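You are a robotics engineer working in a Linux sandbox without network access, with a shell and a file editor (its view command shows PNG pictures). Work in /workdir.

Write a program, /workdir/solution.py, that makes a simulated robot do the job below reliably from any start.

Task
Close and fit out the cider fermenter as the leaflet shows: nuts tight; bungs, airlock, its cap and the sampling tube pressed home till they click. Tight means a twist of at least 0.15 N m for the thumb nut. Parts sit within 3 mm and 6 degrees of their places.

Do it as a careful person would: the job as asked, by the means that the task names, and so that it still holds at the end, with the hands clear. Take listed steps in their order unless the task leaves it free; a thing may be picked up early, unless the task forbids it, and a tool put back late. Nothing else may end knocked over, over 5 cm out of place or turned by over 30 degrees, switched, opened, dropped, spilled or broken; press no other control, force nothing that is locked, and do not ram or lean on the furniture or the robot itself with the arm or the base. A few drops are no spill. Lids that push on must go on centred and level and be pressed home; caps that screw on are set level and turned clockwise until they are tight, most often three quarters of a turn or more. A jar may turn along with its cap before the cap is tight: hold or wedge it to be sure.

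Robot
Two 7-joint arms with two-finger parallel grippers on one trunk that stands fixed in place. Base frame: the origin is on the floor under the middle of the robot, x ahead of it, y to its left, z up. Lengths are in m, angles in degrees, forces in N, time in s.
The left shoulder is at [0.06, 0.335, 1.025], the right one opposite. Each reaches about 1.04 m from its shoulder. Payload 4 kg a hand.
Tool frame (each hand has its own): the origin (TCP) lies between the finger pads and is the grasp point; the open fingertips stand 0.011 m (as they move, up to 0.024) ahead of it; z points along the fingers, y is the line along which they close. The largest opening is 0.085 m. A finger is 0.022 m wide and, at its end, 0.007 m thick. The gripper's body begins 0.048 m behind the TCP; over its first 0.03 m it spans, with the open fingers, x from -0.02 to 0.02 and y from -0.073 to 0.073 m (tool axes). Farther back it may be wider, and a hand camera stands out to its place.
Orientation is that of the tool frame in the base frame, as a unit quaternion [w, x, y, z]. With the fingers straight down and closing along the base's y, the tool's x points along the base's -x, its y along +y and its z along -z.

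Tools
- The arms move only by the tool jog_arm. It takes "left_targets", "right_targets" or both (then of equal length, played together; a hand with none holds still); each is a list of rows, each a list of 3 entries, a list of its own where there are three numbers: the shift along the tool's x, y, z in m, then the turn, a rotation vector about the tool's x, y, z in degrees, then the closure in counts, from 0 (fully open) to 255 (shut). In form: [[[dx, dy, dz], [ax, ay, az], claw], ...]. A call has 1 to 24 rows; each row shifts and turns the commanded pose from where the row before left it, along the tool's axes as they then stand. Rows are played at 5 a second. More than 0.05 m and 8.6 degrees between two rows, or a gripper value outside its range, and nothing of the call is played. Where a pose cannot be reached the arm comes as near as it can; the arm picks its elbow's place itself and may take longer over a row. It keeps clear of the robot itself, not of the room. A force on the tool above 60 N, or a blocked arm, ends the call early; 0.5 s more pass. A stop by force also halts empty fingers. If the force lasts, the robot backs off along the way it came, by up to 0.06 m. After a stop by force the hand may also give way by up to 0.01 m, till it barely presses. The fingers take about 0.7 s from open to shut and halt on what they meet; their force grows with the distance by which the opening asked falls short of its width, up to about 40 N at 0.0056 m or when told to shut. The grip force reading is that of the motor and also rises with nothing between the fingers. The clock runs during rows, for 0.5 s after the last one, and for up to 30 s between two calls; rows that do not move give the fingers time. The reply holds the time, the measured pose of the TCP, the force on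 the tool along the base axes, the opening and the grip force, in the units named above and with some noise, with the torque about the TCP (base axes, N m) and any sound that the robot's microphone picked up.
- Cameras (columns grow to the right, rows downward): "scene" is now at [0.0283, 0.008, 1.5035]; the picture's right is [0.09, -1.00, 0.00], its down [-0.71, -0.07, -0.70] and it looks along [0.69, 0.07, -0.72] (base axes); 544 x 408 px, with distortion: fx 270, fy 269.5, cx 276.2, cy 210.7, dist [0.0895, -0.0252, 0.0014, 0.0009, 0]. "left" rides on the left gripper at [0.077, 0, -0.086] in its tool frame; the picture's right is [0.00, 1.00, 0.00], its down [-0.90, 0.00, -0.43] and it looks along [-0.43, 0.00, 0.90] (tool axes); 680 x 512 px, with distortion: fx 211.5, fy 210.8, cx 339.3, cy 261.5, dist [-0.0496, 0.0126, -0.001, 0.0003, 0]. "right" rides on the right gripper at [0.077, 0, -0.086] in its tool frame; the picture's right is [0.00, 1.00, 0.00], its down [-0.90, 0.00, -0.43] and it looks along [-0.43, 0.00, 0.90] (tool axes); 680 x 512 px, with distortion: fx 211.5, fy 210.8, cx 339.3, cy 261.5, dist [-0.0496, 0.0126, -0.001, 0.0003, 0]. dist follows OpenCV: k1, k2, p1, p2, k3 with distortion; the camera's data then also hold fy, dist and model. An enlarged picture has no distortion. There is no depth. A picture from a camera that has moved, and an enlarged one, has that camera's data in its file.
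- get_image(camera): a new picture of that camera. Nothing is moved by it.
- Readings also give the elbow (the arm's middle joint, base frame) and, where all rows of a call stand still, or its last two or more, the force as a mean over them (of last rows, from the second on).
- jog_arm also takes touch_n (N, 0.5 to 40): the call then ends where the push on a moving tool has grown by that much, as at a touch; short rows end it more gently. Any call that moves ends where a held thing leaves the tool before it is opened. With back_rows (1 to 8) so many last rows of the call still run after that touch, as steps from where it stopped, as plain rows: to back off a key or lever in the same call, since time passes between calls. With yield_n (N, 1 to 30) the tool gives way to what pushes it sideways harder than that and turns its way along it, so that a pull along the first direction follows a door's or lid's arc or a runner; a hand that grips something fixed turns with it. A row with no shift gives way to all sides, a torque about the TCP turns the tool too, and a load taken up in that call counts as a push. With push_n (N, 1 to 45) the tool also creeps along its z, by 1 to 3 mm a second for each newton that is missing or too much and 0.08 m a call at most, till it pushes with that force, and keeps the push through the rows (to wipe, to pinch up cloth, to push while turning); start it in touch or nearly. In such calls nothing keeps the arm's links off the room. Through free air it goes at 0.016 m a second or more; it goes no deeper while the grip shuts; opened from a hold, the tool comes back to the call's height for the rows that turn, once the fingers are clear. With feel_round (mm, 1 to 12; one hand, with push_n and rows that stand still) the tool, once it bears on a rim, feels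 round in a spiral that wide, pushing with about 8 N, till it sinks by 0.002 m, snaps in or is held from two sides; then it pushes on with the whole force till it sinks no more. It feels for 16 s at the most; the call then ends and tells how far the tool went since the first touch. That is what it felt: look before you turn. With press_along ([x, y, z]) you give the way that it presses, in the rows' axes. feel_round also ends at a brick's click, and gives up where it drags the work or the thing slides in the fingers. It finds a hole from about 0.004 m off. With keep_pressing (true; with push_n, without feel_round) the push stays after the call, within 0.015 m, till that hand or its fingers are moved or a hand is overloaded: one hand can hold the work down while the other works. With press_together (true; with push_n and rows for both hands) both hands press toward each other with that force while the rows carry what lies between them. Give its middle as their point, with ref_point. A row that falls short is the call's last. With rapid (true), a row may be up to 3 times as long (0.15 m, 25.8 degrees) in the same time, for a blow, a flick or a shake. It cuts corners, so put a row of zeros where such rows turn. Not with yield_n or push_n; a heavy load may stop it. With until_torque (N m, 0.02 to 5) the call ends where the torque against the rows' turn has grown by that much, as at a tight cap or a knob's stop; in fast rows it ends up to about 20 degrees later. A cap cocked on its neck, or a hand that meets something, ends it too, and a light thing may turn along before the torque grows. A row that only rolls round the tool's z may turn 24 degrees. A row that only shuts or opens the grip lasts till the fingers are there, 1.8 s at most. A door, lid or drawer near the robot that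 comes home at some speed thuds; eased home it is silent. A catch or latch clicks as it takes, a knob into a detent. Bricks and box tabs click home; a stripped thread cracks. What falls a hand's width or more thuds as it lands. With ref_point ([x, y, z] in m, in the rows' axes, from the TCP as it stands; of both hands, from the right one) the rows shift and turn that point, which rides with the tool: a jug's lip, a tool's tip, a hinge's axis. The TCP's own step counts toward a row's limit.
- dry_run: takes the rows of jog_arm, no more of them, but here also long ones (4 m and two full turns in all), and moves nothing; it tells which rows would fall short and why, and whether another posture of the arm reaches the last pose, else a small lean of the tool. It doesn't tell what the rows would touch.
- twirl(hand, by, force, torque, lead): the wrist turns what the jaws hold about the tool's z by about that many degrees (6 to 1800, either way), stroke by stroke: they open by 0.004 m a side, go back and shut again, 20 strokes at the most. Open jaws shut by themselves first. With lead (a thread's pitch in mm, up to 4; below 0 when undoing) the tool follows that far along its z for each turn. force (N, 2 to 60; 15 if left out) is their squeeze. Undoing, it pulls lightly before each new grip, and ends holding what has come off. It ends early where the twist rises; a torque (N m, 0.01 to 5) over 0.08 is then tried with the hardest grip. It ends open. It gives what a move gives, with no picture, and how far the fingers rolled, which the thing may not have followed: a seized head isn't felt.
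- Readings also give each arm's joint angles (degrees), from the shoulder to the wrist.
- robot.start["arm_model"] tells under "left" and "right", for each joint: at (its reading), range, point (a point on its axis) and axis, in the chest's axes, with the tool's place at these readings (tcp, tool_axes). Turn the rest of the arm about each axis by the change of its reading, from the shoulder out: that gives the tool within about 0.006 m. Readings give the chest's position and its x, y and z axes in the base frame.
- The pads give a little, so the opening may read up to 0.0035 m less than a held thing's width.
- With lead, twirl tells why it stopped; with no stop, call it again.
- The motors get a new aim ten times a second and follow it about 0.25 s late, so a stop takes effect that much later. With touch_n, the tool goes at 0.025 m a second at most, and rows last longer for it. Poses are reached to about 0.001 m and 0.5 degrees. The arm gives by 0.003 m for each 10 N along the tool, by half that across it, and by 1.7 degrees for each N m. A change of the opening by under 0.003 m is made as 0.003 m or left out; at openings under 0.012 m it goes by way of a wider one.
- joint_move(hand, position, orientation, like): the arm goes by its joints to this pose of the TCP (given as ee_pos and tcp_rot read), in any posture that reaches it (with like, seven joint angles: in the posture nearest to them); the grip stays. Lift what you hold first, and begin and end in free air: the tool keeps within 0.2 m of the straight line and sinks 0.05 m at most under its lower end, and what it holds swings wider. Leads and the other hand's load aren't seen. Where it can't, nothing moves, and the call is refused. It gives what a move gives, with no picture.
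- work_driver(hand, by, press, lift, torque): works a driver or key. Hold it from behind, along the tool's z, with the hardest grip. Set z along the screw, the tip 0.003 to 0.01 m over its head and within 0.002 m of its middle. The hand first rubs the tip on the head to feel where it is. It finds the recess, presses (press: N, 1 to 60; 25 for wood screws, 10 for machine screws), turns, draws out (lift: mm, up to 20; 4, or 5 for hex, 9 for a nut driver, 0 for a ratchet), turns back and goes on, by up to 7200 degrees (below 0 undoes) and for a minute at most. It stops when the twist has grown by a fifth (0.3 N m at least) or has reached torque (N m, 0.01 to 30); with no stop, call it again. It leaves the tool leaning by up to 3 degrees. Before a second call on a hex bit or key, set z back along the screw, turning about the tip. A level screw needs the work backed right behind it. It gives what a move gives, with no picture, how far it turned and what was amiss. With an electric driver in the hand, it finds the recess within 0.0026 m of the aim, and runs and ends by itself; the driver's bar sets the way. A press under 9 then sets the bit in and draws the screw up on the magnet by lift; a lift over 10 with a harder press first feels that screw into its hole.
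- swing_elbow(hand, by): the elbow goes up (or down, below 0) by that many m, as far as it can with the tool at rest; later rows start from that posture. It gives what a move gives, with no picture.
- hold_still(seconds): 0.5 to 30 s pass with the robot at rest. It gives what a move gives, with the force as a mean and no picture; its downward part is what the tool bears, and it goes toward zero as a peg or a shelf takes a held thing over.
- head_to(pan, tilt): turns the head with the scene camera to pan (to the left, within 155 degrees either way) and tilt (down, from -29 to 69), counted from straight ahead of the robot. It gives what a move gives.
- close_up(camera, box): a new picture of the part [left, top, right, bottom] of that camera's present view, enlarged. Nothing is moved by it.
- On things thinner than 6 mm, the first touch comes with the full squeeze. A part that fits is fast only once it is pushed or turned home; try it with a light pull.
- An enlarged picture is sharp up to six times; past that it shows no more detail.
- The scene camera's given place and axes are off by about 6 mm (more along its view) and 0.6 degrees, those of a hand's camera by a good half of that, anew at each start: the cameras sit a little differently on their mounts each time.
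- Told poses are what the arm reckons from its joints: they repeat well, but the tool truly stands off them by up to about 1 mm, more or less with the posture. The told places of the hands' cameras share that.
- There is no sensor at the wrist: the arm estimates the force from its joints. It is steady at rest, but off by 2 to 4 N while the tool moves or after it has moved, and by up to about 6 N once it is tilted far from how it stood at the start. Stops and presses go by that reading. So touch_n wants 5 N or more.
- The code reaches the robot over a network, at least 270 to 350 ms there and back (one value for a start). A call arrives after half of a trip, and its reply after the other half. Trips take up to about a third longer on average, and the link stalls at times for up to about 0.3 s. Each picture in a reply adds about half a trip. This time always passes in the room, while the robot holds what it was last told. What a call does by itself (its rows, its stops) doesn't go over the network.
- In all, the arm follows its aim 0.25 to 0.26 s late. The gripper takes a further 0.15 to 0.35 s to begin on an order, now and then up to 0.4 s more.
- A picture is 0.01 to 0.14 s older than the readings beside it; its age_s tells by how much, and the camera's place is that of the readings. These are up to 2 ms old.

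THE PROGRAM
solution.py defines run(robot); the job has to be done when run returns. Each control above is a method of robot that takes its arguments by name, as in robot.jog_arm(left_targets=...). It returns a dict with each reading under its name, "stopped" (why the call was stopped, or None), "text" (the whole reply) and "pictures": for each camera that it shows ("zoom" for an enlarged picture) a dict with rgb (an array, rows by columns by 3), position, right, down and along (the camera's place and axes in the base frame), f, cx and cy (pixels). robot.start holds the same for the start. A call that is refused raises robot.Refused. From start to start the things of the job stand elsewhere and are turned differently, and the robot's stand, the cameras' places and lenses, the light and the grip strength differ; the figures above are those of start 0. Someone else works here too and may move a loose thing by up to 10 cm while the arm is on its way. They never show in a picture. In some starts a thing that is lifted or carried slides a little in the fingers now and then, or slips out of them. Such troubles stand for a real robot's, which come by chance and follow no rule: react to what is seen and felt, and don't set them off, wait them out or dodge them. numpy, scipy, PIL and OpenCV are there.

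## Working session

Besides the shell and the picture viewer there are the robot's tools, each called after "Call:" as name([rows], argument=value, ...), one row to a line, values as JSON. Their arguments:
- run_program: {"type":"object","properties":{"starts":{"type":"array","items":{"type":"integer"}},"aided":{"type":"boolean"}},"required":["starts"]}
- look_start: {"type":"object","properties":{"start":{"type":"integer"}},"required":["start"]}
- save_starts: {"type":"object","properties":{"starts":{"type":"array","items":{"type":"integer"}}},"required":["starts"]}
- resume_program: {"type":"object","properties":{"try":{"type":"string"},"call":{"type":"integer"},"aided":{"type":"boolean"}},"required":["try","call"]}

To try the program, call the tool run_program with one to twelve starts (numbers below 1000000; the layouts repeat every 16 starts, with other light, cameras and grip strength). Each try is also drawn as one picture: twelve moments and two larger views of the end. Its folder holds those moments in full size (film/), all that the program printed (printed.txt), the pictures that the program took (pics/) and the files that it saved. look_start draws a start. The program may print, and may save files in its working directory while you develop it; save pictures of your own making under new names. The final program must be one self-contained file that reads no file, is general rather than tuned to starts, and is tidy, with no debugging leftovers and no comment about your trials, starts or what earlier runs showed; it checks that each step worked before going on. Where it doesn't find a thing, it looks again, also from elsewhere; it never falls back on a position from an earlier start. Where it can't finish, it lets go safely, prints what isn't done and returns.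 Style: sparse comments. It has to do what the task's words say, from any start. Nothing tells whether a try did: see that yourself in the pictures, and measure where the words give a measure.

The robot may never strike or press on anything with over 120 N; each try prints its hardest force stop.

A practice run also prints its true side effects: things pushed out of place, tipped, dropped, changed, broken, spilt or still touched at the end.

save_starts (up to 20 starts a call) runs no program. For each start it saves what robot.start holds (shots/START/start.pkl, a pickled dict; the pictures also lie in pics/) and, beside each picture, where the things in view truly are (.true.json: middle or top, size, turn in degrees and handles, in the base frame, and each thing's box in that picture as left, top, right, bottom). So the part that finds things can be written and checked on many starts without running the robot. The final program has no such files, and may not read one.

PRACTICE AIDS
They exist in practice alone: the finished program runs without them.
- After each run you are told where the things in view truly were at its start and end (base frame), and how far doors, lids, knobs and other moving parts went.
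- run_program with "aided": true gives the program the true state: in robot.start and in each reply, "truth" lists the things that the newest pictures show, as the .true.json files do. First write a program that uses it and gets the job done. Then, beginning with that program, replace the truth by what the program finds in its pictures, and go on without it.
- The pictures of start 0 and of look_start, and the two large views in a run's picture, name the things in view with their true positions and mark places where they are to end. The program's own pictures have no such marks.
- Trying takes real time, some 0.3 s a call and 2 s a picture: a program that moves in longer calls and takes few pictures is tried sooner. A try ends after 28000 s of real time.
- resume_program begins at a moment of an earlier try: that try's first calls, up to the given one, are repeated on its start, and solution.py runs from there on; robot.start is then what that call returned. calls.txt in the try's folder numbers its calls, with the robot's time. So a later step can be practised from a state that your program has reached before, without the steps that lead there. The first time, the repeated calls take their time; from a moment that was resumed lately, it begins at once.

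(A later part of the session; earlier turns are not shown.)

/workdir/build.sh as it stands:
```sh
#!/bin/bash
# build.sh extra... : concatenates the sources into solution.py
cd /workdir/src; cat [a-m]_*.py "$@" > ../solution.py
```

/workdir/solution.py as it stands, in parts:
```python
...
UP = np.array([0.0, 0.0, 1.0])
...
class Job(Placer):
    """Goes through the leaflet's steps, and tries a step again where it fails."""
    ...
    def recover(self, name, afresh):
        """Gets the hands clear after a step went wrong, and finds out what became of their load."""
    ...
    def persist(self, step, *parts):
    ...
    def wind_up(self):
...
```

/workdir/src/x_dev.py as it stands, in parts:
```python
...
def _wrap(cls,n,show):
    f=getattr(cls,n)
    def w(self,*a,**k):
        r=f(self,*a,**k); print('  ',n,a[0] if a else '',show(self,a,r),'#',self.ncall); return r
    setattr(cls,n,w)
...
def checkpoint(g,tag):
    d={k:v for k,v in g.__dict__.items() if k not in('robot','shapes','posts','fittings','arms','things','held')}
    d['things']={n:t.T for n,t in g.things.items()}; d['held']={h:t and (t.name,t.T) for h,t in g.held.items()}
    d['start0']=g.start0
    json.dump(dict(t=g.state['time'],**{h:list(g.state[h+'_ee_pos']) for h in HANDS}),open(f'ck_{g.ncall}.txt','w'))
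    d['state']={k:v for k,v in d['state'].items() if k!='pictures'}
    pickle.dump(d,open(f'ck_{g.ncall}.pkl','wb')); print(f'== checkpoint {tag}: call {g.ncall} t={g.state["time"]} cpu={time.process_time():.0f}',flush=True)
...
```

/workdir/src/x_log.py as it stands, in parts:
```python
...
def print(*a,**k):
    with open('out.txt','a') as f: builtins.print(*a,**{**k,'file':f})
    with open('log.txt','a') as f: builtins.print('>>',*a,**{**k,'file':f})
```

```bash
cd /workdir && cat src/k_place.py src/l_job.py
```

```text
# ---------------------------------------------------------------- putting things in their places

NUT_TORQUE = 0.25


class Placer(Hands):
    """Lines a held part up with its place, under both hands' cameras, and puts it in."""

    def register(self, views, *without):
        """Lines the views up with the jar and what is on it."""
        names = [n for n in ("jar", *self.fitted) if n not in without]
        first = self.things["jar"].T
        group = Group([(self.shapes[n], inv(first) @ self.things[n].T) for n in names])
        self.screen(views, *names)
        for view in views:
            view.screens += [(load.shape, view.hands[HANDS.index(hand)][1] @ load.T) for hand, load in self.held.items() if load]
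        fit = Fit(group, first, views, doubt((0.001, 0.001, 0.0002), 0.03, 0.5), slack=3, count=400)
        if fit.share < 0.45:
            loose, starts = doubt((0.02, 0.02, 0.0002), 0.03, 5), [first @ pose(rot(UP, a)) for a in (0, -5, 5)]
            fits = [Fit(group, T, views, loose, (5, 3, 2, 1.2, 0.7, 0.5), 3, search=0.015, count=400) for T in starts]
            fit = max([fit] + [f for f in fits if f.share > fit.share + 0.1], key=lambda f: f.share)
        if fit.share < 0.3:
            raise JarLost("the jar could not be made out")
        fit.shifts = [T[:3, 3] - view.eye for T, view in zip(fit.poses, views)]
        for name in ("jar", *self.fitted):
            self.things[name].T = fit.T @ inv(first) @ self.things[name].T
        return fit.keep()

    def find_studs(self, views):
        """The lid has some play on the jar, so the studs are looked at on their own."""
        jar, lid = self.things["jar"], self.things["lid"]
        for view in views:
            view.screens = view.screens + [(lid.shape, lid.T)]
        ties = doubt((0.0004, 0.0004, 0.0001), 0.01, 0.4)
        fit = Fit(self.shapes["studs"], jar.T, views, ties, (1.2, 0.8, 0.5), 0.05, count=500)
        if fit.share > 0.35:
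            jar.T = fit.T

    def aim(self, hand, height):
        """The tool pose that puts the load so high above its place."""
        load = self.held[hand]
        now, goal = self.aims[hand] @ load.T, shifted(self.home(load.name), UP * height)
        if load.shape.round:
            goal[:3, :3] = align(now[:3, 2], goal[:3, 2]) @ now[:3, :3]
        return goal @ inv(load.T)

    def offset(self, name):
        """How far a part is beside its place and above it, and how much it is tilted or turned."""
        hand = next((h for h in HANDS if self.held[h] and self.held[h].name == name), None)
        off = inv(self.home(name)) @ (self.tool(hand) @ self.held[hand].T if hand else self.things[name].T)
        shape = self.shapes[name]
        shift = apply(off, shape.middle) - shape.middle
        return norm(shift[:2]), shift[2], angle(off[:3, 2], UP) if shape.round else np.degrees(norm(rotvec(off[:3, :3])))

    def height(self, hand):
        return self.offset(self.held[hand].name)[1]

    def is_in(self, name):
        """Whether a part is in its place as far as it goes without pressing or screwing."""
        fitting, (aside, above, tilt) = self.fittings[name], self.offset(name)
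        depth = fitting.rest + 0.35 * (fitting.entry - fitting.rest) if fitting.rest else fitting.drop + 0.002
        return above < depth and aside < 0.002 + 0.05 * fitting.entry and tilt < 6

    def way_home(self, hand):
        """Cost, tool pose and posture that put the load in its place as it is held."""
        load = self.held[hand]
        grips = Grips(inv(load.T)[None], np.array([self.widths[hand]]), np.zeros(1), np.zeros(1, int))
        return self.at_home(hand, load.name, grips).best(0, 0.5)

    def bring(self, hand):
        """Carries the load to just above its place."""
        load = self.held[hand]
        cost, tool, joints = self.way_home(hand)
        if cost == np.inf:
            raise Trouble(f"the {load.name} cannot be put in as it is held")
        over = shifted(tool, UP * (self.fittings[load.name].entry + 0.012))
        starts = np.array([shifted(backed(over, b), UP * h) for b, h in ((0, 0.03), (0.02, 0.02), (0.03, 0.04), (0.05, 0.06))])
        self.claims[hand] = list(self.arms[hand].solve(np.array([tool, over, backed(tool, 0.05)]), joints)[0])
        self.make_way(OTHER[hand])
        self.stand_off(hand, starts, joints)
        self.check_load(hand)
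        self.settle(hand, over)

    def make_way(self, hand):
        if self.room_for(hand)(self.joints(hand)[None])[0] < self.MARGIN:
            claims, self.claims[OTHER[hand]] = self.claims[OTHER[hand]], []
            self.park(hand)
            self.claims[OTHER[hand]] = claims

    def sights(self, name, height):
        """The middle and the size of what has to be seen of a part at that height above its place."""
        shape, home = self.shapes[name], self.home(name)
        points = np.vstack([apply(shifted(home, UP * height), shape.skin(0.004)), apply(home, UP * self.fittings[name].entry)])
        middle = (points.min(0) + points.max(0)) / 2
        return middle, max(norm(points - middle).max() + 0.015, 0.04)

    def measure(self, hand, views, known=True, older=()):
        """Finds the load and its place in the same views; returns how far its foot was off and how unsure that still is."""
        self.check_load(hand)
        load, before, place = self.held[hand], self.held[hand].T, self.register(views)
        if load.name in NUTS:
            self.find_studs(views)
        fit = self.gauge(hand, [*views, *older], 0 if known else place.shifts[0], known)
        lever = np.hstack([np.eye(3), np.cross(fit.T[:3, :3] @ -load.shape.middle, np.eye(3))])[:2]
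        unsure = np.sqrt(np.linalg.eigvalsh(lever @ fit.spread @ lever.T).max())
        change = inv(before) @ load.T
        self.note(load.name, place, fit, change, views, unsure)  # DBG
        return norm(change[:2, 3]) + 0.02 * norm(rotvec(change[:3, :3])), unsure

    def line_up(self, hand, used):
        """Looks at the load and its place, from other sides than those used before, till the one hangs right above the other."""
        load, watcher = self.held[hand], OTHER[hand]
        entry = self.fittings[load.name].entry
        target, spread = self.sights(load.name, entry + 0.01)
        near, older, move = max(0.17, 2.1 * spread), [], True
        self.open_to(watcher, MAX_GAP)
        for turn in range(5):
            views = self.pictures([hand], target, spread)
            if move:
                thing, unlike = Thing(load.name, load.shape, self.tool(hand) @ load.T), older or views + used
                distances = [near, near + 0.05, near + 0.11]
                views.append(self.watch(watcher, thing, (45, 58, 70, 80), distances, spread, unlike, target))
            else:
                views.append(self.picture(watcher, target, spread))
            change, unsure = self.measure(hand, views, not move, older)
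            self.settle(hand, self.aim(hand, entry + 0.005))
            move = turn == 1 and (unsure > 0.0004 or entry > 0.05 or bool(used))
            if move:
                older = views[-1:]
            elif turn and change < 0.0007:
                break
        return older + views[-1:]

    def glance(self, hand):
        with suppress(Trouble):
            self.measure(hand, self.pictures((hand, OTHER[hand]), *self.sights(self.held[hand].name, self.height(hand))))
        self.check_load(hand)

    def lower(self, hand, feel):
        """Lowers the load till it is in its place; where it bears on an edge it may give way to the side, or feel round."""
        fitting = self.fittings[self.held[hand].name]
        for _ in range(3):
            before = self.height(hand)
            self.slide(hand, self.aim(hand, fitting.drop or -0.002), step=0.0015, touch_n=6)
            self.check_load(hand)
            if self.height(hand) < fitting.drop + fitting.rest + 0.001:
                return
            if self.height(hand) > before - 0.001:
                break
        self.bear_down(hand, 8, **{"feel_round": 4} if feel else {"yield_n": 1})
        self.bear_down(hand, 1.5, yield_n=2)

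    def enter(self, hand):
        """Puts the load into its place as far as it goes without force."""
        name, used = self.held[hand].name, []
        for attempt in range(3):
            used = self.line_up(hand, used)
            self.lower(hand, attempt > 0)
            self.glance(hand)
            print("   entered", name, np.round(np.array(self.offset(name)) * (1000, 1000, 1), 1))  # DBG
            if self.is_in(name):
                return
            self.draw_out(hand)
        raise Trouble(f"the {name} does not go in")

    def draw_out(self, hand):
        rise = self.fittings[self.held[hand].name].entry + 0.012 - self.height(hand)
        self.slide(hand, shifted(self.aims[hand], UP * max(rise, 0)), step=0.005)

    def bear_down(self, hand, push, rows=10, **options):
        along = self.tool(hand)[:3, :3].T @ -UP
        return self.play(hand, self.still(hand, rows), push_n=push, press_along=along.tolist(), **options)

    def press(self, hand, room):
        """Pushes straight down, harder and harder, till something clicks or the tool has gone that far."""
        start = self.tool(hand)[2, 3]
        for push in (10, 15, 20, 25, 30, 35, 40, 45, 45):
            reply = self.bear_down(hand, push, yield_n=2)
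            print("   press", push, self.state[hand + "_wrist_force"], round((start - self.tool(hand)[2, 3]) * 1000, 1), round(room * 1000, 1), tail(reply))  # DBG
            if self.clicked or reply["stopped"] or start - self.tool(hand)[2, 3] > room:
                break
        self.bear_down(hand, 1.5, 14, yield_n=2)

    def thumb(self, name):
        """Presses a part home with the fingertips."""
        thing, (level, gap) = self.things[name], self.fittings[name].pressed
        tilts = np.array([0, 5, -5, 10, -10, 15, -15, 20, -20, 27, -27, 35, -35.0])
        R = np.array([tool_axes(0.0, tilt) for tilt in tilts])
        edges = np.column_stack([-min(gap, 0.011) * np.sign(R[:, 2, 0].round(3)), 0 * tilts, 0 * tilts + fingertip(gap)])
        G = pose(R, UP * (level + 0.005) - np.einsum("kij,kj->ki", R, edges))
        grips = Grips(G, np.full(len(G), gap - 2 * PLAY), (tilts / 15) ** 2, np.arange(len(G)))
        options = [(cost, hand, site[1], site[2]) for hand in HANDS
                   for cost, _, (site,) in ranked(grips, [Site(self, hand, grips, thing, UP * 0.02, self.floor, (name,))])]
        if not options:
            raise Trouble(f"the {name} cannot be reached to press it")
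        _, hand, tool, joints = min(options, key=lambda o: o[0])
        self.close_in(hand, thing, inv(thing.T) @ tool, gap - 2 * PLAY, joints)
        self.slide(hand, shifted(self.aims[hand], UP * -0.01), step=0.0015, touch_n=6)
        self.press(hand, self.offset(name)[1] + 0.006)
        self.slide(hand, shifted(self.aims[hand], UP * 0.012), step=0.01)
        self.draw_back(hand, 0.04)

    def upright_grips(self, name):
        """Hand, pose and posture to hold a nut on its stud as upright as the arms reach."""
        place, found = self.things[name].T[:3, 3] + UP * (0.005 + fingertip(0.027)), []
        for hand in HANDS:
            arm = self.arms[hand]
            for lean in range(9):
                R = tool_axes(azimuth(place - arm.shoulder), float(lean)) @ rot(UP, np.arange(-90, 91, 30.0))
                joints, cost = arm.solve(pose(R, place))
                if arm.slack(backed(pose(R[0], place), 0.03)) > 0.004:
                    found.append((cost.min() + lean / 2, hand, pose(R[cost.argmin()], place), joints[cost.argmin()]))
        if min((f[0] for f in found), default=np.inf) == np.inf:
            raise Trouble(f"the {name} is out of reach")
        return min(found, key=lambda f: f[0])[1:]

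    def screw(self, hand, name):
        """Turns a nut that sits on its stud till it is tight."""
        if hand is None or angle(self.tool(hand)[:3, 2], -UP) > 6:
            if hand:
                self.release(hand)
            hand, tool, joints = self.upright_grips(name)
            self.seize(hand, self.things[name], inv(self.things[name].T) @ tool, 0.027, joints)
        self.release(hand, 0)
        self.claims[hand] = [self.joints(hand) * (1, 1, 1, 1, 1, 1, 0) + (0, 0, 0, 0, 0, 0, q) for q in range(-150, 151, 60)]
        self.make_way(OTHER[hand])
        rolled = 0
        top = self.tool(hand)[2, 3] - self.offset(name)[1]  # DBG
        while rolled < 3600:
            reply = self.call("twirl", hand=hand, by=1800, force=20, torque=NUT_TORQUE, lead=1.0)
            self.aims[hand] = self.tool(hand)
            print("   twirl", tail(reply), round((self.tool(hand)[2, 3] - top) * 1000, 1), round(angle(self.tool(hand)[:3, 2], -UP), 1))  # DBG
            rolled += max(abs(reply.get("fingers rolled", 600)), 400)
            if "stopped" in reply["text"]:
                break
        self.claims[hand] = []
        self.let_go(hand, 0.035)
        return "rose to the torque" in reply["text"]

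    def inspect(self, name, views):
        """Looks how a part sits in its place; tells whether it was seen there."""
        shape = self.shapes[name]
        self.register(views, name)
        self.screen(views, name)
        home = self.home(name)

        def fitted(T, shift, tilt):
            ties = doubt(shift, tilt, 0.1 if shape.round else tilt / 3)
            return Fit(shape, T, views, ties, (2, 1.2, 0.7, 0.5, 0.4), slack=0.3, count=250)

        starts = [shifted(home, UP * z) for z in (0, 0.003, 0.007)] + [t.T for t in self.things.values() if t.name == name]
        fits = [fitted(T, 0.003, 3) for T in starts]
        if max(f.share for f in fits) < 0.55:
            fits += [fitted(home_in(shape, shifted(home, UP * z), views, 0.008), 0.005, 10) for z in (0.003, 0.012, 0.02)]
        fit = max(fits, key=lambda f: f.share - 0.05 * (f in fits[len(starts):]))
        colour = np.sum([np.hstack(agreement(view, shape, fit.T[None], 0.002, True)[1:]) for view in views], 0)
        self.things[name] = Thing(name, shape, fit.T)
        print("   inspect", name, [v.n for v in views], np.round(fit.shares, 2), np.round(colour, 2), np.round(np.array(self.offset(name)) * (1000, 1000, 1), 1))  # DBG
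        self.note(name, None, fit, np.eye(4), views, 0)  # DBG
        return fit.share > (0.35 if colour[0] > 0.3 * colour[1] else 0.6)

    def fits(self, name, leeway):
        return bool(np.all(np.abs(self.offset(name)) < np.array([0.002, 0.002, 4]) * leeway))

    def is_home(self, name):
        """Checks a part's seat from where the hands are and, if that leaves doubt, from two sides."""
        shape, home = self.shapes[name], self.home(name)
        target = apply(home, UP * (shape.height + self.fittings[name].entry) / 2)
        spread = max(min(shape.radius, 0.1) + 0.02, 0.04)
        thing, near = Thing(name, shape, home), max(0.17, 2.1 * spread)
        for careful in (False, True):
            views = [] if careful else self.pictures(HANDS, target, spread)
            while len(views) < 1 + careful:
                views.append(self.watch(self.free_hand(target), thing, (45, 57, 68), [near, near + 0.06], spread, views, target))
            try:
                seen = self.inspect(name, views)
            except JarLost:
                if careful:
                    raise
                continue
            if seen and self.fits(name, 1.25 if careful else 1):
                return True
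        if not seen:
            self.things.pop(name, None)
            self.find(name, target)
        return False


# ---------------------------------------------------------------- the job

MISHAPS = (Trouble, ArithmeticError, LookupError, ValueError, cv2.error)


class Job(Placer):
    """Goes through the leaflet's steps, and tries a step again where it fails."""

    ATTEMPTS = 9

    def __init__(self, robot):
        super().__init__(robot)
        self.doubts = []

    def survey(self):
        for hand in HANDS:
            self.park(hand)
        self.find_jar()
        self.calibrate()
        self.survey_table()
        for name in self.BOARDS:
            if name not in self.things:
                self.find(name)

    def share_out_nuts(self):
        """Gives each stud the nut that gets there more easily."""
        if all(name in self.things for name in NUTS):
            costs = []
            for _ in range(2):
                costs.append(sum(min(self.choose(name)[0], 20) for name in NUTS))
                self.swap_nuts()
            if costs[1] < costs[0]:
                self.swap_nuts()

    def swap_nuts(self):
        first, second = (self.things[name] for name in NUTS)
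        first.T, second.T = second.T, first.T

    def holder(self):
        return next((hand for hand in HANDS if self.held[hand]), None)

    def install(self, name):
        fitting, hand = self.fittings[name], self.holder()
        if not ((hand or name in self.things) and self.is_in(name) and (hand or fitting.rest or self.fits(name, 1.25))):
            hand = hand or self.fetch(name)
            if self.way_home(hand)[0] == np.inf:
                hand = self.pass_over(hand)
            print(name, hand, self.gap(hand), "lean", round(angle(self.tool(hand)[:3, 2], -UP)), self.state["time"])  # DBG
            self.bring(hand)
            self.clicked = False
            self.enter(hand)
        if name in NUTS:
            if not self.screw(hand, name):
                self.is_home(name)
                raise Trouble(f"the {name} did not get tight")
        elif hand:
            if fitting.pressed and not self.clicked:
                self.press(hand, self.height(hand) + 0.004)
            self.release(hand)
        if fitting.pressed and not self.clicked:
            self.is_home(name)
            if self.is_in(name):
                self.thumb(name)
        if not self.is_home(name):
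            raise Trouble(f"the {name} does not sit in its place")
        if fitting.pressed and not self.clicked:
            if self.strictness > 0.85:
                raise Trouble(f"the {name} has not clicked")
            self.doubts.append(f"the {name} sits in its place, but no click was heard")
        off = inv(self.home(name)) @ self.things[name].T
        play = pose(rot(UP, azimuth(off[:3, 0])), off[:3, 3] * (1, 1, 0)) if name == "lid" else np.eye(4)
        self.things[name].T = self.home(name) @ play
        self.fitted.append(name)
        print(f"The {name} is {'tight' if name in NUTS else 'clicked home' if fitting.pressed and self.clicked else 'in place'}.")
        self.clicked, self.tried = False, []

    def recover(self, name, afresh):
        """Gets the hands clear after a step went wrong, and finds out what became of their load."""
        for hand in HANDS:
            self.aims[hand], self.claims[hand] = self.tool(hand), []
        self.call("hold_still", seconds=1.0)
        lost = {}
        for hand in HANDS:
            load = self.held[hand]
            if load and (not self.holding(hand) or self.held[OTHER[hand]] and self.holding(OTHER[hand])):
                lost[load.name] = apply(self.tool(hand) @ load.T, load.shape.middle)
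                self.let_go(hand, 0.04)
        hand = self.holder()
        if hand and not (self.held[hand].name == name and self.is_in(name)):
            if self.held[hand].name == name and self.offset(name)[0] < 0.02:
                self.draw_out(hand)
            if afresh or self.held[hand].name != name:
                self.put_down(hand)
        if not hand and not lost and name in self.things and self.offset(name)[0] < 0.01:
            self.is_home(name)
        for part, place in lost.items() if not hand else ():
            if part == name and norm((place - self.home(name)[:3, 3])[:2]) < 0.03:
                self.things[name] = Thing(name, self.shapes[name], self.home(name))
                self.is_home(name)
            else:
                self.find(part, place)

    def persist(self, step, *parts):
        last = None
        for attempt in range(self.ATTEMPTS):
            self.strictness = max(1 - 0.1 * attempt, 0.5)
            try:
                if attempt:
                    with suppress(Trouble):
                        self.recover(*parts or [None], attempt % 2 == 0 and not isinstance(last, JarLost))
                if isinstance(last, JarLost) and not (self.holder() and self.is_in(self.held[self.holder()].name)):
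                    with suppress(Trouble):
                        self.follow_jar()
                return step(*parts)
            except MISHAPS as trouble:
                print(f"Trouble: {trouble}.")
                self.oops(trouble)  # DBG
                last = trouble
        raise Trouble("it failed too often")

    def review(self):
        """Looks the finished work over, and mends what a later step has disturbed."""
        top, views = apply(self.things["lid"].T, UP * 0.04), []
        for hand in HANDS:
            with suppress(Trouble):
                views.append(self.watch(hand, self.things["lid"], (45, 57), [0.24, 0.3], 0.11, views, top))
        for name in (*NUTS, *[c + " bung" for c in PORTS], "airlock cap", "thermometer", "sampling tube"):
            home = False
            with suppress(Trouble):
                home = views and self.inspect(name, views) and self.fits(name, 1.25) or self.is_home(name)
            if home:
                self.things[name].T = self.home(name)
            else:
                self.fitted.remove(name)
                self.persist(self.install, name)

    def wind_up(self):
        for _ in range(4):
            with suppress(*MISHAPS):
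                if self.holder():
                    self.recover(None, True)
            for hand in HANDS:
                with suppress(*MISHAPS):
                    self.park(hand)

    def work(self):
        try:
            self.persist(self.survey)
            for name in self.fittings:
                if name == NUTS[0]:
                    self.share_out_nuts()
                self.persist(self.install, name)
            self.review()
        except MISHAPS as trouble:
            print(f"Giving up: {trouble}.")
        self.wind_up()
        left = [name for name in self.fittings if name not in self.fitted]
        print("Not done: " + ", ".join(left) + "." if left else "The fermenter is closed and fitted out.", *self.doubts, sep="\n")


def run(robot):
    Job(robot).work()
```

```bash
cd /workdir && cat src/i_eyes.py
```

```text
# ---------------------------------------------------------------- knowing where things are

def on_table(P):
    return (P[..., 0] > 0.47) & (P[..., 0] < 1.05) & (np.abs(P[..., 1]) < 0.66)


class Eyes(Mover):
    """Keeps track of the things on the table."""

    BOARDS = ("lid board", "airlock board")
    PLAINEST_FIRST = (*BOARDS, "lid", "seal ring", "red bung", "blue bung", "yellow bung", "airlock cap", "bell", *NUTS,
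                      "sampling tube", "airlock body", "thermometer")

    def __init__(self, robot):
        super().__init__(robot)
        self.shapes, self.fitted, self.lifted = make_shapes(), [], set()
        self.posts = {name: Shape(*self.shapes[name].pieces[1:]) for name in self.BOARDS}
        self.table = 0.74

    def floor(self, P, margin=0.002):
        """The height of the table or of a board under these points."""
        level = np.full(P.shape[:-1], self.table)
        for name in self.BOARDS:
            if name in self.things:
                level[np.all(np.abs(apply(inv(self.things[name].T), P)[..., :2]) < BOARD_HALF + margin, -1)] = self.table + BOARD
        return level

    def supports(self, name):
        """The levels on which a thing may rest, each with a test of where it extends."""
        if name in (*self.BOARDS, "jar", *self.fitted):
            return [(self.table + LID_LEVEL * (name in self.fitted), on_table)]
        if name == "lid":
            return [(self.table + 0.022, on_table), (self.table + 0.005, on_table)]
        return [(self.table, lambda P: on_table(P) & (self.floor(P, -0.015) == self.table)),
                (self.table + BOARD, lambda P: self.floor(P, 0.015) > self.table)]

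    def perches(self, name):
        """The like for a thing that has fallen, and may have landed on others."""
        cloud, reach = self.obstacles(name, "sheet")[::3], self.shapes[name].main.radius + 0.005
        levels = self.table + np.arange(0.025, 0.24, 0.017)
        trees = [cKDTree(cloud[np.abs(cloud[:, 2] - level - 0.005) < 0.015, :2]) for level in levels]
        return [(level, lambda P, tree=tree: tree.query(P[:, :2])[0] < reach) for level, tree in zip(levels, trees) if tree.n]

    def screen(self, views, *without):
        """Tells the views what may hide the things that are looked for."""
        others = [(self.posts.get(name, t.shape), t.T) for name, t in self.things.items() if name not in without]
        for view in views:
            view.screens = view.hands + others

    def showing(self, views, shape, T, count=4):
        """The views that show most of a shape at that pose."""
        points = apply(T, shape.skin(0.004))
        points = points[::len(points) // 40 + 1]
        shares = np.array([view.shows(points).mean() for view in views])
        return [views[k] for k in np.argsort(-shares, kind="stable")[:count] if shares[k] > 0.25]

    def raised(self, shape, T):
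        """The pose, lifted and tipped till the shape no longer sinks into the table or a board."""
        ease = np.repeat([1, 3 / shape.radius ** 2], 3)
        for _ in range(8):
            points, middle = apply(T, shape.skin(0.004)), apply(T, shape.middle)
            sunk = np.maximum(self.floor(points, -0.005) - points[:, 2], 0)
            push = np.hstack([UP, np.cross(points[sunk.argmax()] - middle, UP)])
            T = twist(T, sunk.max() * ease * push / (ease @ push ** 2), middle)
        return T

    def try_pose(self, name, T, views, reach=0.006, upright=False):
        """Fits a thing to the views from a first guess, and rates it by its edges, its colours and how much of it shows."""
        shape = self.shapes[name]
        views = self.showing(views, shape, T, 4 if shape.round else 6)
        if not views:
            return None
        tilts = not upright and (shape.round or name in self.lifted)
        T = home_in(shape, T, views, reach, tilts)
        ties = doubt(0.005, 15 if tilts else 1 if name in self.fittings else 0.1, 0.1 if shape.round else 3, T[:3, :3])
        fit = Fit(shape, T, views, ties, reaches=(2, 1.5, 1, 0.7))
        if name in self.lifted and norm(self.raised(shape, fit.T)[:3, 3] - fit.T[:3, 3]) > 0.004:
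            fit = Fit(shape, self.raised(shape, fit.T), views, ties * 9, reaches=(2, 1.5, 1, 0.7))
        if name in ("bell", "airlock cap") and mouth_sign(views, shape, fit.T) < 0:
            fit = Fit(shape, fit.T @ pose(rot([1, 0, 0], 180.0), UP * shape.height), views, ties, reaches=(1, 0.7))
        coloured, shown = np.sum([np.hstack(agreement(view, shape, fit.T[None], 0.002, True)[1:]) for view in views], 0)
        fit.colour = coloured / max(shown, 0.3)
        fit.merit = fit.share * colour_factor(fit.colour) * min(0.35 + 0.5 * shown, 1) * (1.04 if upright else 1)
        if name in self.BOARDS:
            fit.merit *= min(0.3 + 2.5 * Fit(self.posts[name], fit.T, views, doubt(0.002, 0.1, 0.5), (2, 1.5, 1)).share, 1)
        return fit

    def is_free(self, name, fit):
        """A find has to rest on something, and be no other thing."""
        points = apply(fit.T, fit.shape.skin(0.004))
        if not (-0.012 < points[:, 2].min() - self.table < (0.25 if name in self.lifted else 0.03) and on_table(points).any()):
            return False
        place = apply(fit.T, fit.shape.main.middle)
        alike = [t for t in self.things.values() if t.name != name and all(s.round and s.solid for s in (t.shape, fit.shape))]
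        return all(norm(apply(t.T, t.shape.main.middle) - place) > 0.6 * min(t.shape.main.radius, fit.shape.main.radius) + 0.003
                   for t in alike)

    def best_of(self, name, fits):
        """Of the fits that convince, the one that explains the most edges."""
        fits = [f for f in fits if f and f.merit > 0.33 and self.is_free(name, f)]
        top = max((f.merit for f in fits), default=0)
        return max((f for f in fits if f.merit > 0.75 * top), key=lambda f: (f.merit - 0.25) * np.mean(f.lengths), default=None)

    def try_guesses(self, name, found, views):
        """The best fit from some guesses at one place; where the likeliest attitudes do not convince, others are tried."""
        shape = self.shapes[name]
        poses = distinct(shape, found, 16 if shape.round else 5)
        if name in self.BOARDS:
            poses = [T @ pose(rot(UP, a)) for T in poses[:1] for a in (0, 90, 180, 270)]
        fits = [self.try_pose(name, T, views) for T in poses[:4]]
        if shape.round:
            standing = [f for f in found if abs(f[1][2, 2]) > 0.999 and f[0] > 0.6 * max(merit for merit, _ in found)]
            fits += [self.try_pose(name, T, views, 0.004, True) for T in distinct(shape, standing, 2)]
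        if 0.15 < max((f.merit for f in fits if f), default=0) < 0.55:
            fits += [self.try_pose(name, T, views) for T in poses[4:]]
        return self.best_of(name, fits)

    def search_by_stem(self, name, views):
        """Bare metal takes on the colours round it, so a lying stem is also looked for as a line."""
        shape, rated = self.shapes[name], []
        for _, T in sorted((f for view in views for f in along_lines(view, shape, self.floor)), key=lambda f: -f[0])[:80]:
            near = self.showing(views, shape, T, 3)
            rated.append((likelihood(near, shape, T[None], 0.003)[0] if near else 0, T))
        fits = [self.try_pose(name, T, views) for _, T in sorted(rated, key=lambda f: -f[0])[:10]]
        return [f for f in fits if f and f.merit > 0.33 and self.is_free(name, f)]

    def search_on(self, name, views, supports, fallen=False):
        """The best fit at the likeliest places on these supports."""
        shape, best = self.shapes[name], None
        places = [(self.showing(views, shape, pose(p=spot - shape.main.middle), 3), spot)
                  for spot in spots(views, shape, supports, 10 if shape.round else 3, fallen)]
        places = [(len(near) / (len(near) + 1), guesses(near, shape, spot, supports, fallen)) for near, spot in places if near]
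        for _, found in sorted(places, key=lambda p: -p[0] * max((merit for merit, _ in p[1]), default=0))[:4]:
            fit = self.try_guesses(name, found, views)
            if fit and (best is None or fit.merit > best.merit):
                best = fit
            if best and best.merit > 0.58:
                break
        return best

    def search(self, name, views):
        """Looks for a thing all over these views and notes it down if it is there."""
        self.things.pop(name, None)
        self.screen(views)
        best = self.search_on(name, views, self.supports(name))
        if name == "thermometer" and not (best and best.merit > 0.58):
            best = max(filter(None, [best, *self.search_by_stem(name, views)]), key=lambda f: f.merit, default=None)
        if name in self.lifted and name not in self.fitted:
            best = self.best_of(name, [best, self.search_on(name, views, self.supports(name) + self.perches(name), True)])
            if best and name == "lid":
                twins = [best.T @ pose(rot([0, 1, 0], 180.0), UP * z) for z in (LID_PLATE, PORT_TOP)]
                best = self.best_of(name, [best, *[self.try_pose(name, T, views) for T in twins]])
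        if best:
            self.things[name] = Thing(name, self.shapes[name], best.T)
        return best

    def map_clutter(self, views):
        """Notes where things lie that are no part of the job: low ones such as a cloth, and upright sheets."""
        self.screen(views)
        cell, images = 0.006, []
        for view in views:
            free = ~view.covered([(s, T) for s, T in view.screens if s.solid])
            known = np.max([view.like(colour) for colour in ("wood", "board", "orange")], 0)
            width = int(0.012 / view.pixel(view.on_level(view.size / 2, self.table))) | 1
            strange = cv2.blur((1 - known) * free, (width, width)) > 0.35
            paper = view.patches(ndimage.binary_opening(free & (view.like("white") > 0.5), iterations=2), self.table, 0.005)
            images.append(255 * np.dstack([strange & free, paper & free, free]).astype(np.uint8))
        clouds = {"cloth": [np.zeros((0, 3))], "sheet": [np.zeros((0, 3))]}
        for k, rise in enumerate(np.arange(0.004, 0.056, 0.008)):
            votes = sum(view.laid_flat(image, self.table + rise, cell) for view, image in zip(views, images))
            strange, paper, seen = np.moveaxis(votes, -1, 0)
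            labels, count = ndimage.label(ndimage.binary_opening((seen > 1) & (strange > 0.7 * seen), iterations=2))
            for mask in (labels == n + 1 for n in range(count)):
                sheet = paper[mask].sum() > 0.3 * seen[mask].sum()
                if mask.sum() * cell ** 2 > 0.003 and not (sheet and k):
                    mask = ndimage.binary_dilation(ndimage.binary_fill_holes(mask))
                    if rise < 0.05:
                        mask &= ~ndimage.binary_erosion(mask, iterations=1 if sheet else 3)
                    xy = MAP_CORNER + np.argwhere(mask) * cell
                    xy = xy[(xy[:, 0] > 0.56) & (np.abs(xy[:, 1]) < 0.62)]
                    for z in np.arange(0.005, 0.36, 0.015) if sheet else [rise]:
                        clouds["sheet" if sheet else "cloth"].append(np.column_stack([xy, np.full(len(xy), self.table + z)]))
        self.clutter = {name: np.vstack(points) for name, points in clouds.items()}

    def rough_jars(self, view):
        """Likely poses of the jar in one wide view."""
        shape, hues = self.shapes["jar"], view.hues()
        bright = hues[hues[..., 2] > np.percentile(hues[..., 2], 40)]
        warmth = bright[:, 0] + bright[:, 1]
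        view.white = self.whites[view.camera] = np.median(bright[warmth < np.percentile(warmth, 4)], 0)
        levels = [(self.table + dz, lambda P: (P[:, 0] > 0.45) & (P[:, 0] < 1.0)) for dz in (0, -0.04, 0.04)]
        found = [guesses([view], shape, spot, levels) for spot in spots([view], shape, levels[:1], 8)]
        found = sorted(found, key=lambda some: -max((merit for merit, _ in some), default=0))[:3]
        poses = [home_in(shape, T, [view], 0.008, False) for some in found for T in distinct(shape, some, 2)]
        fits = [Fit(shape, T, [view], doubt(0.02, 0.7, 5), (6, 4, 3, 2), slack=10, search=0.015) for T in poses]
        return [view.T @ inv(fit.poses[0]) @ fit.T for fit in sorted(fits, key=lambda f: -f.share)[:2]]

    def find_jar(self):
        shape = self.shapes["jar"]
        tries = (("scene", 0.0), ("scene", 0.25), ("scene", -0.25), ("left", 0.1), ("right", -0.1))
        wide = (view for camera, y in tries for view in self.pictures([camera], [0.7, y, self.table + SEAT], 0.25))
        roughs = ((view.camera, T) for view in wide for T in self.rough_jars(view))
        for rough, close in ((T, view) for camera, T in roughs for view in self.pictures([camera], apply(T, UP * SEAT), 0.12)):
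            starts = [rough @ pose(rot(UP, a)) for a in (0, -4, 4, -8, 8, 90, 180, 270)]
            fit = max((Fit(shape, T, [close], doubt(0.02, 0.7, 5), (4, 3, 2, 1.2, 0.7), slack=10, search=0.02) for T in starts),
                      key=lambda f: f.share)
            if fit.share > 0.5 * self.strictness ** 0.5:
                place = apply(close.T @ inv(fit.poses[0]) @ fit.T, UP * SEAT) - UP * SEAT
                self.things["jar"] = Thing("jar", shape, pose(rot(UP, azimuth(fit.T[:3, 0])), place))
                self.table = place[2]
                return
        raise Trouble("the jar was not found")

    def calibrate(self):
        """Finds the jar, the table and the seats of the hands' cameras from several views of the jar's top."""
        jar, views = self.things["jar"], []
        top, turns, slants = apply(jar.T, UP * SEAT), np.array([0, 20, -20, 0, 40, 40]), np.array([0, 0, 0, 12, 12, 25])
        for hand in HANDS:
            for towards, slant, distance in ((10, 35, 0.27), (0, 5, 0.24), (-70, 35, 0.3)):
                lines = sight((towards - turns) * SIDE[hand], slant + slants)
                with suppress(NoWay):
                    self.look(hand, top, lines, [distance, distance + 0.04], 0.09, np.abs(turns) / 20 + slants / 6)
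                    views.append(self.picture(hand, top, 0.1))
            if not any(view.camera == hand for view in views):
                raise Trouble(f"the {hand} hand gets no view of the jar")
        return self.seat_cameras(views)

    def seat_cameras(self, views):
        jar, ties, reaches = self.things["jar"], doubt(0.015, 0.05, 3), (4, 3, 2, 1.5, 1, 0.7, 0.5, 0.5)
        for reach in (0.025, 0.012, 0.006):
            tries = [(dict(self.mounts), jar.T @ pose(rot(UP, a))) for a in (0, -3.5, 3.5)]
            tries = [(Fit(jar.shape, T, views, ties, reaches, mounts=mounts, search=reach), mounts) for mounts, T in tries]
            fit, mounts = max(tries, key=lambda t: t[0].share)
            jar.T = fit.T
            if min(fit.shares) > 0.6:
                break
        if np.median(fit.shares) < 0.45:
            raise Trouble("the hands' cameras do not make out the jar")
        self.mounts, self.table = mounts, fit.T[2, 3]
        seat = apply(jar.T, 0.055 * heading(np.arange(0, 360, 10.0)) + UP * SEAT)
        for hand in HANDS:
            hues = [sample(view.hues(), view.project(seat)[None])[0] for view in fit.keep().views if view.camera == hand]
            self.whites[hand] = np.median(hues, (0, 1))
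        return fit

    def sweep(self, x, y, radius=0.19, turn=0, height=0.01):
        """Two views of a patch of the table, from either side."""
        centre, views = np.array([x, y, self.table + height]), []
        hand = self.free_hand(centre)
        sides = sorted((-65 + turn, 65 + turn), key=lambda a: -sight(a, 25) @ (centre - self.tool(hand)[:3, 3]))
        for towards in sides:
            lines = sight(towards + np.array([0, -25, 25, 0]), np.array([25, 25, 25, 35]))
            with suppress(NoWay):
                self.look(hand, centre, lines, [2.1 * radius, 2.4 * radius], radius, np.array([0, 0.3, 0.3, 0.3]))
                views.append(self.picture(hand, centre, radius))
        return views

    def survey_table(self, turn=0, views=()):
        """Looks the whole table over: for what has moved, for what is still missing, and for what else lies about."""
        patches = ((0.62, 0.14), (0.85, 0.14), (0.82, 0.42), (0.62, 0.44))
        views = [*views, *[view for side in (-1, 1) for x, y in patches for view in self.sweep(x, y * side, turn=turn)]]
        if not views:
            raise Trouble("the hands get no view of the table")
        for name in self.BOARDS:
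            if name in self.things:
                self.screen(views, name)
                fits = [self.try_pose(name, self.things[name].T, views, reach) for reach in (0.002, 0.012)]
                fit = max((f for f in fits if f and f.merit > 0.45), key=lambda f: f.merit, default=None)
                self.things[name].T = fit.T if fit else self.things[name].T
        missed = list(self.gone(views))
        for name in self.PLAINEST_FIRST:
            if name in missed or name not in (*self.things, *[load.name for load in self.held.values() if load]):
                self.search(name, views)
        self.map_clutter(views)
        self.disturbed = False

    def watch(self, hand, thing, slants, distances, spread, unlike=(), target=None):
        """A view of a thing from where little hides it, and from another side than some earlier views."""
        target = thing.middle if target is None else target
        towards, slant = (a.ravel() for a in np.meshgrid(np.arange(0, 360, 20.0), slants))
        lines, other, faults = sight(towards, slant), OTHER[hand], []
        screens = [(self.posts.get(t.name, t.shape), t.T) for t in self.things.values()
                   if t.name != thing.name and norm(t.middle - target) < t.shape.radius + 0.15]
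        screens += [(Gripper(self.gap(other)), self.tool(other))] * bool(self.held[other])
        for line in lines:
            eye = target - distances[0] * line
            P = apply(thing.T, thing.shape.sketch(apply(inv(thing.T), eye))[0][::2])
            hidden = np.any([shape.hides(apply(inv(T), P), apply(inv(T), eye)) for shape, T in screens] + [P[:, 0] < 0], 0)
            alike = max((abs(line @ unit(target - view.eye)) for view in unlike), default=0)
            against_trunk = angle(line * (1, 1, 0), -target * (1, 1, 0)) < 40 and target[0] < 0.65
            unseen = np.average(hidden, weights=(norm(P - target) + 0.01) ** -2)
            faults.append(3 * unseen + 12 * max(alike - 0.5, 0) ** 2 + 2 * against_trunk)
        faults = faults + self.dice.uniform(0, 0.2 + 3 * (1 - self.strictness), len(lines))
        self.look(hand, target, lines, distances, spread, faults)
        return self.picture(hand, target, spread)

    def free_hand(self, place):
        hand = "left" if place[1] > 0.02 else "right"
        return OTHER[hand] if self.held[hand] else hand

    def gone(self, views, *without):
        """The loose things that these views should show, but do not."""
        for name, thing in list(self.things.items()):
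            if name not in (*without, *self.BOARDS, "jar", *self.fitted):
                self.screen(views, name)
                near = [v for v in views if norm(v.eye - thing.middle) < 0.5 and v.shows(thing.points[::20]).mean() > 0.6]
                fit = self.try_pose(name, thing.T, near, 0.003, abs(thing.T[2, 2]) > 0.999)
                if fit and fit.merit < 0.15:
                    yield name

    def find(self, name, last=None):
        """Looks for a thing round its last place, on the jar if it may have fallen there, and then all over the table."""
        views, turn, jar = [], self.dice.uniform(-25, 25), self.things["jar"].T[:2, 3]
        patches = [(*np.clip(last[:2], (0.58, -0.46), (0.88, 0.46)), 0.16, turn + more) for more in (0, 40) if last is not None]
        if name in self.lifted:
            patches.insert(0 if patches and norm(last[:2] - jar) < 0.15 else 2, (*jar, 0.14, turn + 20, SEAT))
        for patch in patches:
            views += self.sweep(*patch)
            fit = views and self.search(name, views)
            if fit and fit.merit > (0.55 if name in self.lifted and patch != patches[-1] else 0.45):
                return
        for more in (25, -25):
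            self.things.pop(name, None)
            self.survey_table(turn + more, views)
            if name in self.things:
                return
        raise Trouble(f"the {name} was not found")

    def follow_jar(self):
        """Finds the jar anew, with all that is on it."""
        name = "lid" if "lid" in self.fitted else "jar"
        for turn in (0, 40):
            views = self.sweep(*self.things["jar"].T[:2, 3], 0.17, turn, SEAT)
            group = {n: self.things.pop(n) for n in ("jar", *self.fitted)}
            fit = self.search(name, views)
            self.things.update(group)
            if fit and fit.merit > 0.45:
                before = group[name].T
                move = pose(rot(UP, azimuth(fit.T[:3, 0])), [*fit.T[:2, 3], before[2, 3]]) @ inv(before)
                for thing in group.values():
                    thing.T = move @ thing.T
                return
        raise JarLost("the jar was not found again")

    def locate(self, name):
        """Takes a close look at a thing from two sides."""
        for _ in range(3):
            if self.disturbed:
                self.survey_table(self.dice.uniform(-25, 25))
            if name not in self.things:
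                self.find(name)
            thing, views = self.things[name], []
            spread = thing.shape.radius + 0.035
            near = max(0.17, 2 * spread)
            hand = self.free_hand(thing.middle)
            for _ in range(2):
                views.append(self.watch(hand, thing, (20, 35, 50), [near, near + 0.04, near + 0.09], spread, views))
            self.screen(views, name)
            before = self.try_pose(name, thing.T, views, 0.004, abs(thing.T[2, 2]) > 0.999)
            fit = self.search(name, views)
            rival = fit.merit * (1.02 if norm(self.things[name].middle - thing.middle) < 0.015 else 0.7) if fit else 0
            if before and before.merit > max(0.36, rival):
                fit, self.things[name] = before, Thing(name, thing.shape, before.T)
            if fit is None:
                self.find(name, thing.middle)
            elif norm(self.things[name].middle - thing.middle) < 0.025:
                for other in list(self.gone(views, name)):
                    with suppress(Trouble):
                        self.find(other, self.things[other].middle)
                return fit
        raise Trouble(f"the {name} could not be made out")
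```

```bash
cd /workdir && sed -n 262,305p src/j_hands.py; cat runs/034_start132/out.txt | head -60; ls runs/034_start132/ck_*.pkl; cat runs/034_start128/out.txt | head -40
```

```text
    def shoves(self, name):
        """Ways and lengths by which a part can slide to where it is easier to take, the best first."""
        thing, first, found = self.things[name], self.things[name].T, []
        points, others, steps = thing.points[::3], self.obstacles(name, "cloth"), np.arange(23) * 0.005
        others, far = cKDTree(others[others[:, 2] > self.floor(others) + 0.003]), thing.middle[0] - 0.78
        for way in heading(np.arange(0, 360, 22.5) + self.dice.uniform(0, 22.5)):
            swept = points + steps[:, None, None] * way
            room, sunk = others.query(swept)[0].min(1), (self.floor(swept, 0) - swept[..., 2]).max(1)
            free = (room > min(room[0], 0.004) - 0.002) & (sunk < max(sunk[0], 0) + 0.003)
            for length in steps[6::8][np.logical_and.accumulate(free & on_table(swept + 0.06 * way).all(1))[6::8]]:
                thing.T = shifted(first, length * way)
                cost = self.choose_any(name)[0]
                if cost < 12 or (far > 0 and way[0] < -0.7):
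                    found.append((min(cost, 12) + 15 * length + 40 * max(far + length * way[0], 0), way, length))
        thing.T = first
        return [f[1:] for f in sorted(found, key=lambda f: f[0])]

    def pushing(self, hand, name, way, length):
        """Cost, first pose, last pose and first posture of shut fingers that push a part that far, a ring also from within."""
        thing, arm, fingers, count = self.things[name], self.arms[hand], Gripper(0.0), 1500
        middle, cloud, points = apply(thing.T, thing.shape.main.middle), self.obstacles(name), thing.points
        towards = azimuth(middle - arm.shoulder) + self.dice.uniform(-75, 75, count)
        R = tool_axes(towards, self.dice.uniform(0, 55, count)) @ rot(UP, self.dice.uniform(0, 360, count))
        aside, back = self.dice.uniform(-0.6, 0.6, (count, 1)), np.full(count, -((points - middle) @ way).min() + 0.012)
        back[:count // 2 * thing.shape.hollow] = -0.02
        tips = middle - back[:, None] * way + aside * thing.shape.main.radius * np.cross(UP, way)
        T = pose(R, tips - R[:, :, 2] * fingertip(0.0))
        floor = self.floor(tips[:, None] + np.linspace(-0.02, length + 0.02, 9)[:, None] * way, 0.015).max(1)
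        low = apply(T, fingers.corners[:8].reshape(-1, 3))[..., 2].min(1)
        T[:, 2, 3] += np.maximum(floor, points[:, 2].min()) + 0.0025 - low
        (joints, cost), room = arm.solve(T), self.room_for(hand, without=(name,), alone=True)
        later, more = arm.solve(shifted(T, (length + 0.02) * way), joints[:, None])
        cost += more + (angle(R[:, :, 2], -UP) / 40) ** 2 + 1 - np.abs(R[:, :, 1] @ way) + 3 * aside[:, 0] ** 2
        ranks, steps = np.argsort(cost)[:np.isfinite(cost).sum()], np.arange(-0.02, 0.045, 0.003)
        if len(ranks):
            ranks = ranks[np.minimum(room(joints[ranks], fingers=False), room(later[ranks], fingers=False)) > -0.004]
        for k in ranks[:60]:
            clear = np.array([fingers.tightness(apply(inv(shifted(T[k], s * way)), points)) < np.inf for s in steps])
            first, last = (shifted(T[k], (steps[clear.argmin()] + s) * way) for s in (-0.007, length + 0.003))
            path = [backed(first, 0.03), *[between(first, last, s) for s in np.linspace(0, 1, 7)]]
            if clear.argmin() > 1 and all(fingers.tightness(apply(inv(P), cloud)) < np.inf for P in path):
                return cost[k], hand, first, last, joints[k]
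        return (np.inf,)
== checkpoint survey: call 51 t=114.4 cpu=62
   locate seal ring [ 0.809 -0.426  0.752] m0.61 err [ 0.4 -0.6 -2.1] tilt 9/9 # 55
   choose seal ring c2.4 right tilt 15 w11  # 55
   seize right ('seal ring', 0.0107) # 62
seal ring right 0.0107 lean 17 172.1
DROP seal ring from [ 0.711 -0.377  0.832] # 66
   truth seal ring [0.703, -0.362, 0.754] -118.0 0
Trouble: the seal ring slipped out of the fingers.
      at check_load:2040 < _dropping:2774 < travel:1318 < stand_off:1951 < bring:2270 < install:2527 Trouble call 70
== checkpoint trouble: call 70 t=179.0 cpu=64
   find seal ring [ 0.7041 -0.3626  0.7514] # 77
   locate seal ring [ 0.704 -0.364  0.753] m0.90 err [ 0.7 -1.7 -1.4] tilt 0/0 # 113
   choose seal ring c1.9 right tilt 0 w11  # 113
   seize right ('seal ring', 0.0107) # 121
seal ring right 0.0107 lean 0 280.6
  p[128, 132] place [0.62 0.64] sh [0.5, 1.0] part [0.77 0.86] off [-0.6 -0.5  2. ] [-0.1  0.  -0. ] u0.13
  p[134, 135] place [0.7  0.71] sh [0.8, 0.7] part [0.73 0.85] off [-0.1  0.3  0.2] [ 0.  0. -0.] u0.13
  p[138, 139] place [0.71 0.68] sh [0.8, 0.7] part [0.73 0.85] off [-0.2 -0.  -0.1] [ 0.  -0.1 -0. ] u0.13
   entered seal ring [0.6 2.3 0.2]
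   inspect seal ring [142, 143] [0.82 0.76] [1.5  1.96] [ 0.9 -0.5  0.3]
   is_home seal ring True err [ 0.1 -1.  -1.4] tilt 0/0 # 143
The seal ring is in place.
== checkpoint seal ring: call 143 t=307.5 cpu=77
   locate lid [0.753 0.337 0.771] m0.84 err [0.6 0.7 0.5] tilt 0/0 # 147
   choose lid c0.7 left tilt 8 w30  # 147
   seize left ('lid', 0.0293) # 154
lid left 0.0293 lean 8 333.9
DROP lid from [0.749 0.152 0.973] # 158
   truth fermenter lid [0.761, 0.296, 0.771] 24.0 165
   truth lid board [0.708, 0.336, 0.752] -90.0 0
Trouble: the lid slipped out of the fingers.
      at check_load:2040 < _dropping:2774 < travel:1318 < stand_off:1951 < bring:2270 < install:2527 Trouble call 162
== checkpoint trouble: call 162 t=348.2 cpu=80
   find lid [0.7612 0.2961 0.7716] # 169
   locate lid [0.761 0.296 0.771] m0.83 err [0.4 0.1 0.1] tilt 165/165 # 173
   choose lid none # 173
   choose_any lid none # 173
   choose lid none # 173
Trouble: no grip on the lid is free and in reach.
      at fetch:2072 < install:2523 Trouble call 173
== checkpoint trouble: call 173 t=374.1 cpu=90
   locate lid [0.761 0.296 0.771] m0.89 err [0.3 0.2 0.2] tilt 164/165 # 179
   choose lid none # 179
   choose_any lid none # 179
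   choose lid none # 179
Trouble: no grip on the lid is free and in reach.
      at fetch:2072 < install:2523 Trouble call 179
== checkpoint trouble: call 179 t=386.8 cpu=95
   locate lid [0.761 0.296 0.771] m0.85 err [ 0.5 -0.1  0.3] tilt 164/165 # 185
   choose lid none # 185
   choose_any lid none # 185
   choose lid none # 185
Trouble: no grip on the lid is free and in reach.
      at fetch:2072 < install:2523 Trouble call 185
== checkpoint trouble: call 185 t=402.1 cpu=100
   locate lid [0.761 0.296 0.771] m0.90 err [ 0.5 -0.1  0.3] tilt 164/165 # 190
   choose lid none # 190
   choose_any lid none # 190
   choose lid none # 190
Trouble: no grip on the lid is free and in reach.
runs/034_start132/ck_143.pkl
runs/034_start132/ck_162.pkl
runs/034_start132/ck_173.pkl
runs/034_start132/ck_179.pkl
runs/034_start132/ck_185.pkl
runs/034_start132/ck_190.pkl
runs/034_start132/ck_191.pkl
runs/034_start132/ck_51.pkl
runs/034_start132/ck_70.pkl
== checkpoint survey: call 50 t=109.7 cpu=49
   locate seal ring [ 0.881 -0.32   0.752] m0.56 err [ 0.4  1.  -0.1] tilt 7/8 # 55
   choose seal ring c3.4 right tilt 35 w11  # 55
   seize right ('seal ring', 0.0104) # 63
seal ring right 0.0104 lean 30 171.0
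DROP seal ring from [ 0.817 -0.072  0.954] # 67
   truth seal ring [0.804, -0.038, 0.75] -31.0 5
Trouble: the seal ring slipped out of the fingers.
      at check_load:2040 < _dropping:2774 < travel:1318 < stand_off:1951 < bring:2270 < install:2527 Trouble call 71
== checkpoint trouble: call 71 t=178.6 cpu=52
   find seal ring [ 0.804  -0.0372  0.7481] # 78
   locate seal ring [ 0.804 -0.037  0.749] m0.84 err [-0.4  1.  -1.3] tilt 5/5 # 114
   choose seal ring none # 114
   choose_any seal ring none # 114
   choose seal ring none # 114
Trouble: no grip on the seal ring is free and in reach.
      at fetch:2072 < install:2523 Trouble call 114
== checkpoint trouble: call 114 t=266.6 cpu=62
   locate seal ring [ 0.804 -0.037  0.749] m0.82 err [ 0.3  1.  -1.3] tilt 5/5 # 120
   choose seal ring none # 120
   choose_any seal ring none # 120
Trouble: no grip on the seal ring is free and in reach.
      at fetch:2072 < install:2523 Trouble call 120
== checkpoint trouble: call 120 t=277.5 cpu=64
   locate seal ring [ 0.804 -0.037  0.749] m0.83 err [-0.4  0.9 -1.3] tilt 5/5 # 127
   choose seal ring none # 127
   choose_any seal ring none # 127
   choose seal ring none # 127
Trouble: no grip on the seal ring is free and in reach.
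      at fetch:2072 < install:2523 Trouble call 127
== checkpoint trouble: call 127 t=291.3 cpu=66
   locate seal ring [ 0.804 -0.037  0.748] m0.83 err [ 0.1  1.  -1.6] tilt 5/5 # 133
   choose seal ring none # 133
   choose_any seal ring none # 133
Trouble: no grip on the seal ring is free and in reach.
      at fetch:2072 < install:2523 Trouble call 133
== checkpoint trouble: call 133 t=308.0 cpu=68
GIVING UP seal ring it failed too often
== checkpoint seal ring: call 136 t=322.4 cpu=68
   locate lid [0.804 0.382 0.772] m0.88 err [-1.  -0.3  0.6] tilt 0/0 # 140
```

```bash
cd /workdir && cat > src/x_t11.py <<'EOF'
def main(g,res):
    g.doubts=[]; Job.ATTEMPTS=4
    held=[l.name for l in g.held.values() if l]
    name=held[0] if held else WANT or next(n for n in g.fittings if n not in g.fitted)
    try:
        if held: g.recover(name,False)
        g.persist(g.install,name); checkpoint(g,name)
    except Trouble as e: print('GIVING UP',e)
    g.wind_up()
    builtins.print(name,name in g.fitted,'troubles',getattr(g,'troubles',0),g.doubts,'t',g.state['time'],'cpu',round(time.process_time()))
WANT=None
_wrap(Hands,'shove',lambda s,a,r:r)
EOF
./build.sh x_log.py x_dev.py x_t11.py && python3 -c "import ast;ast.parse(open('solution.py').read())"
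```

```text
(no output)
```

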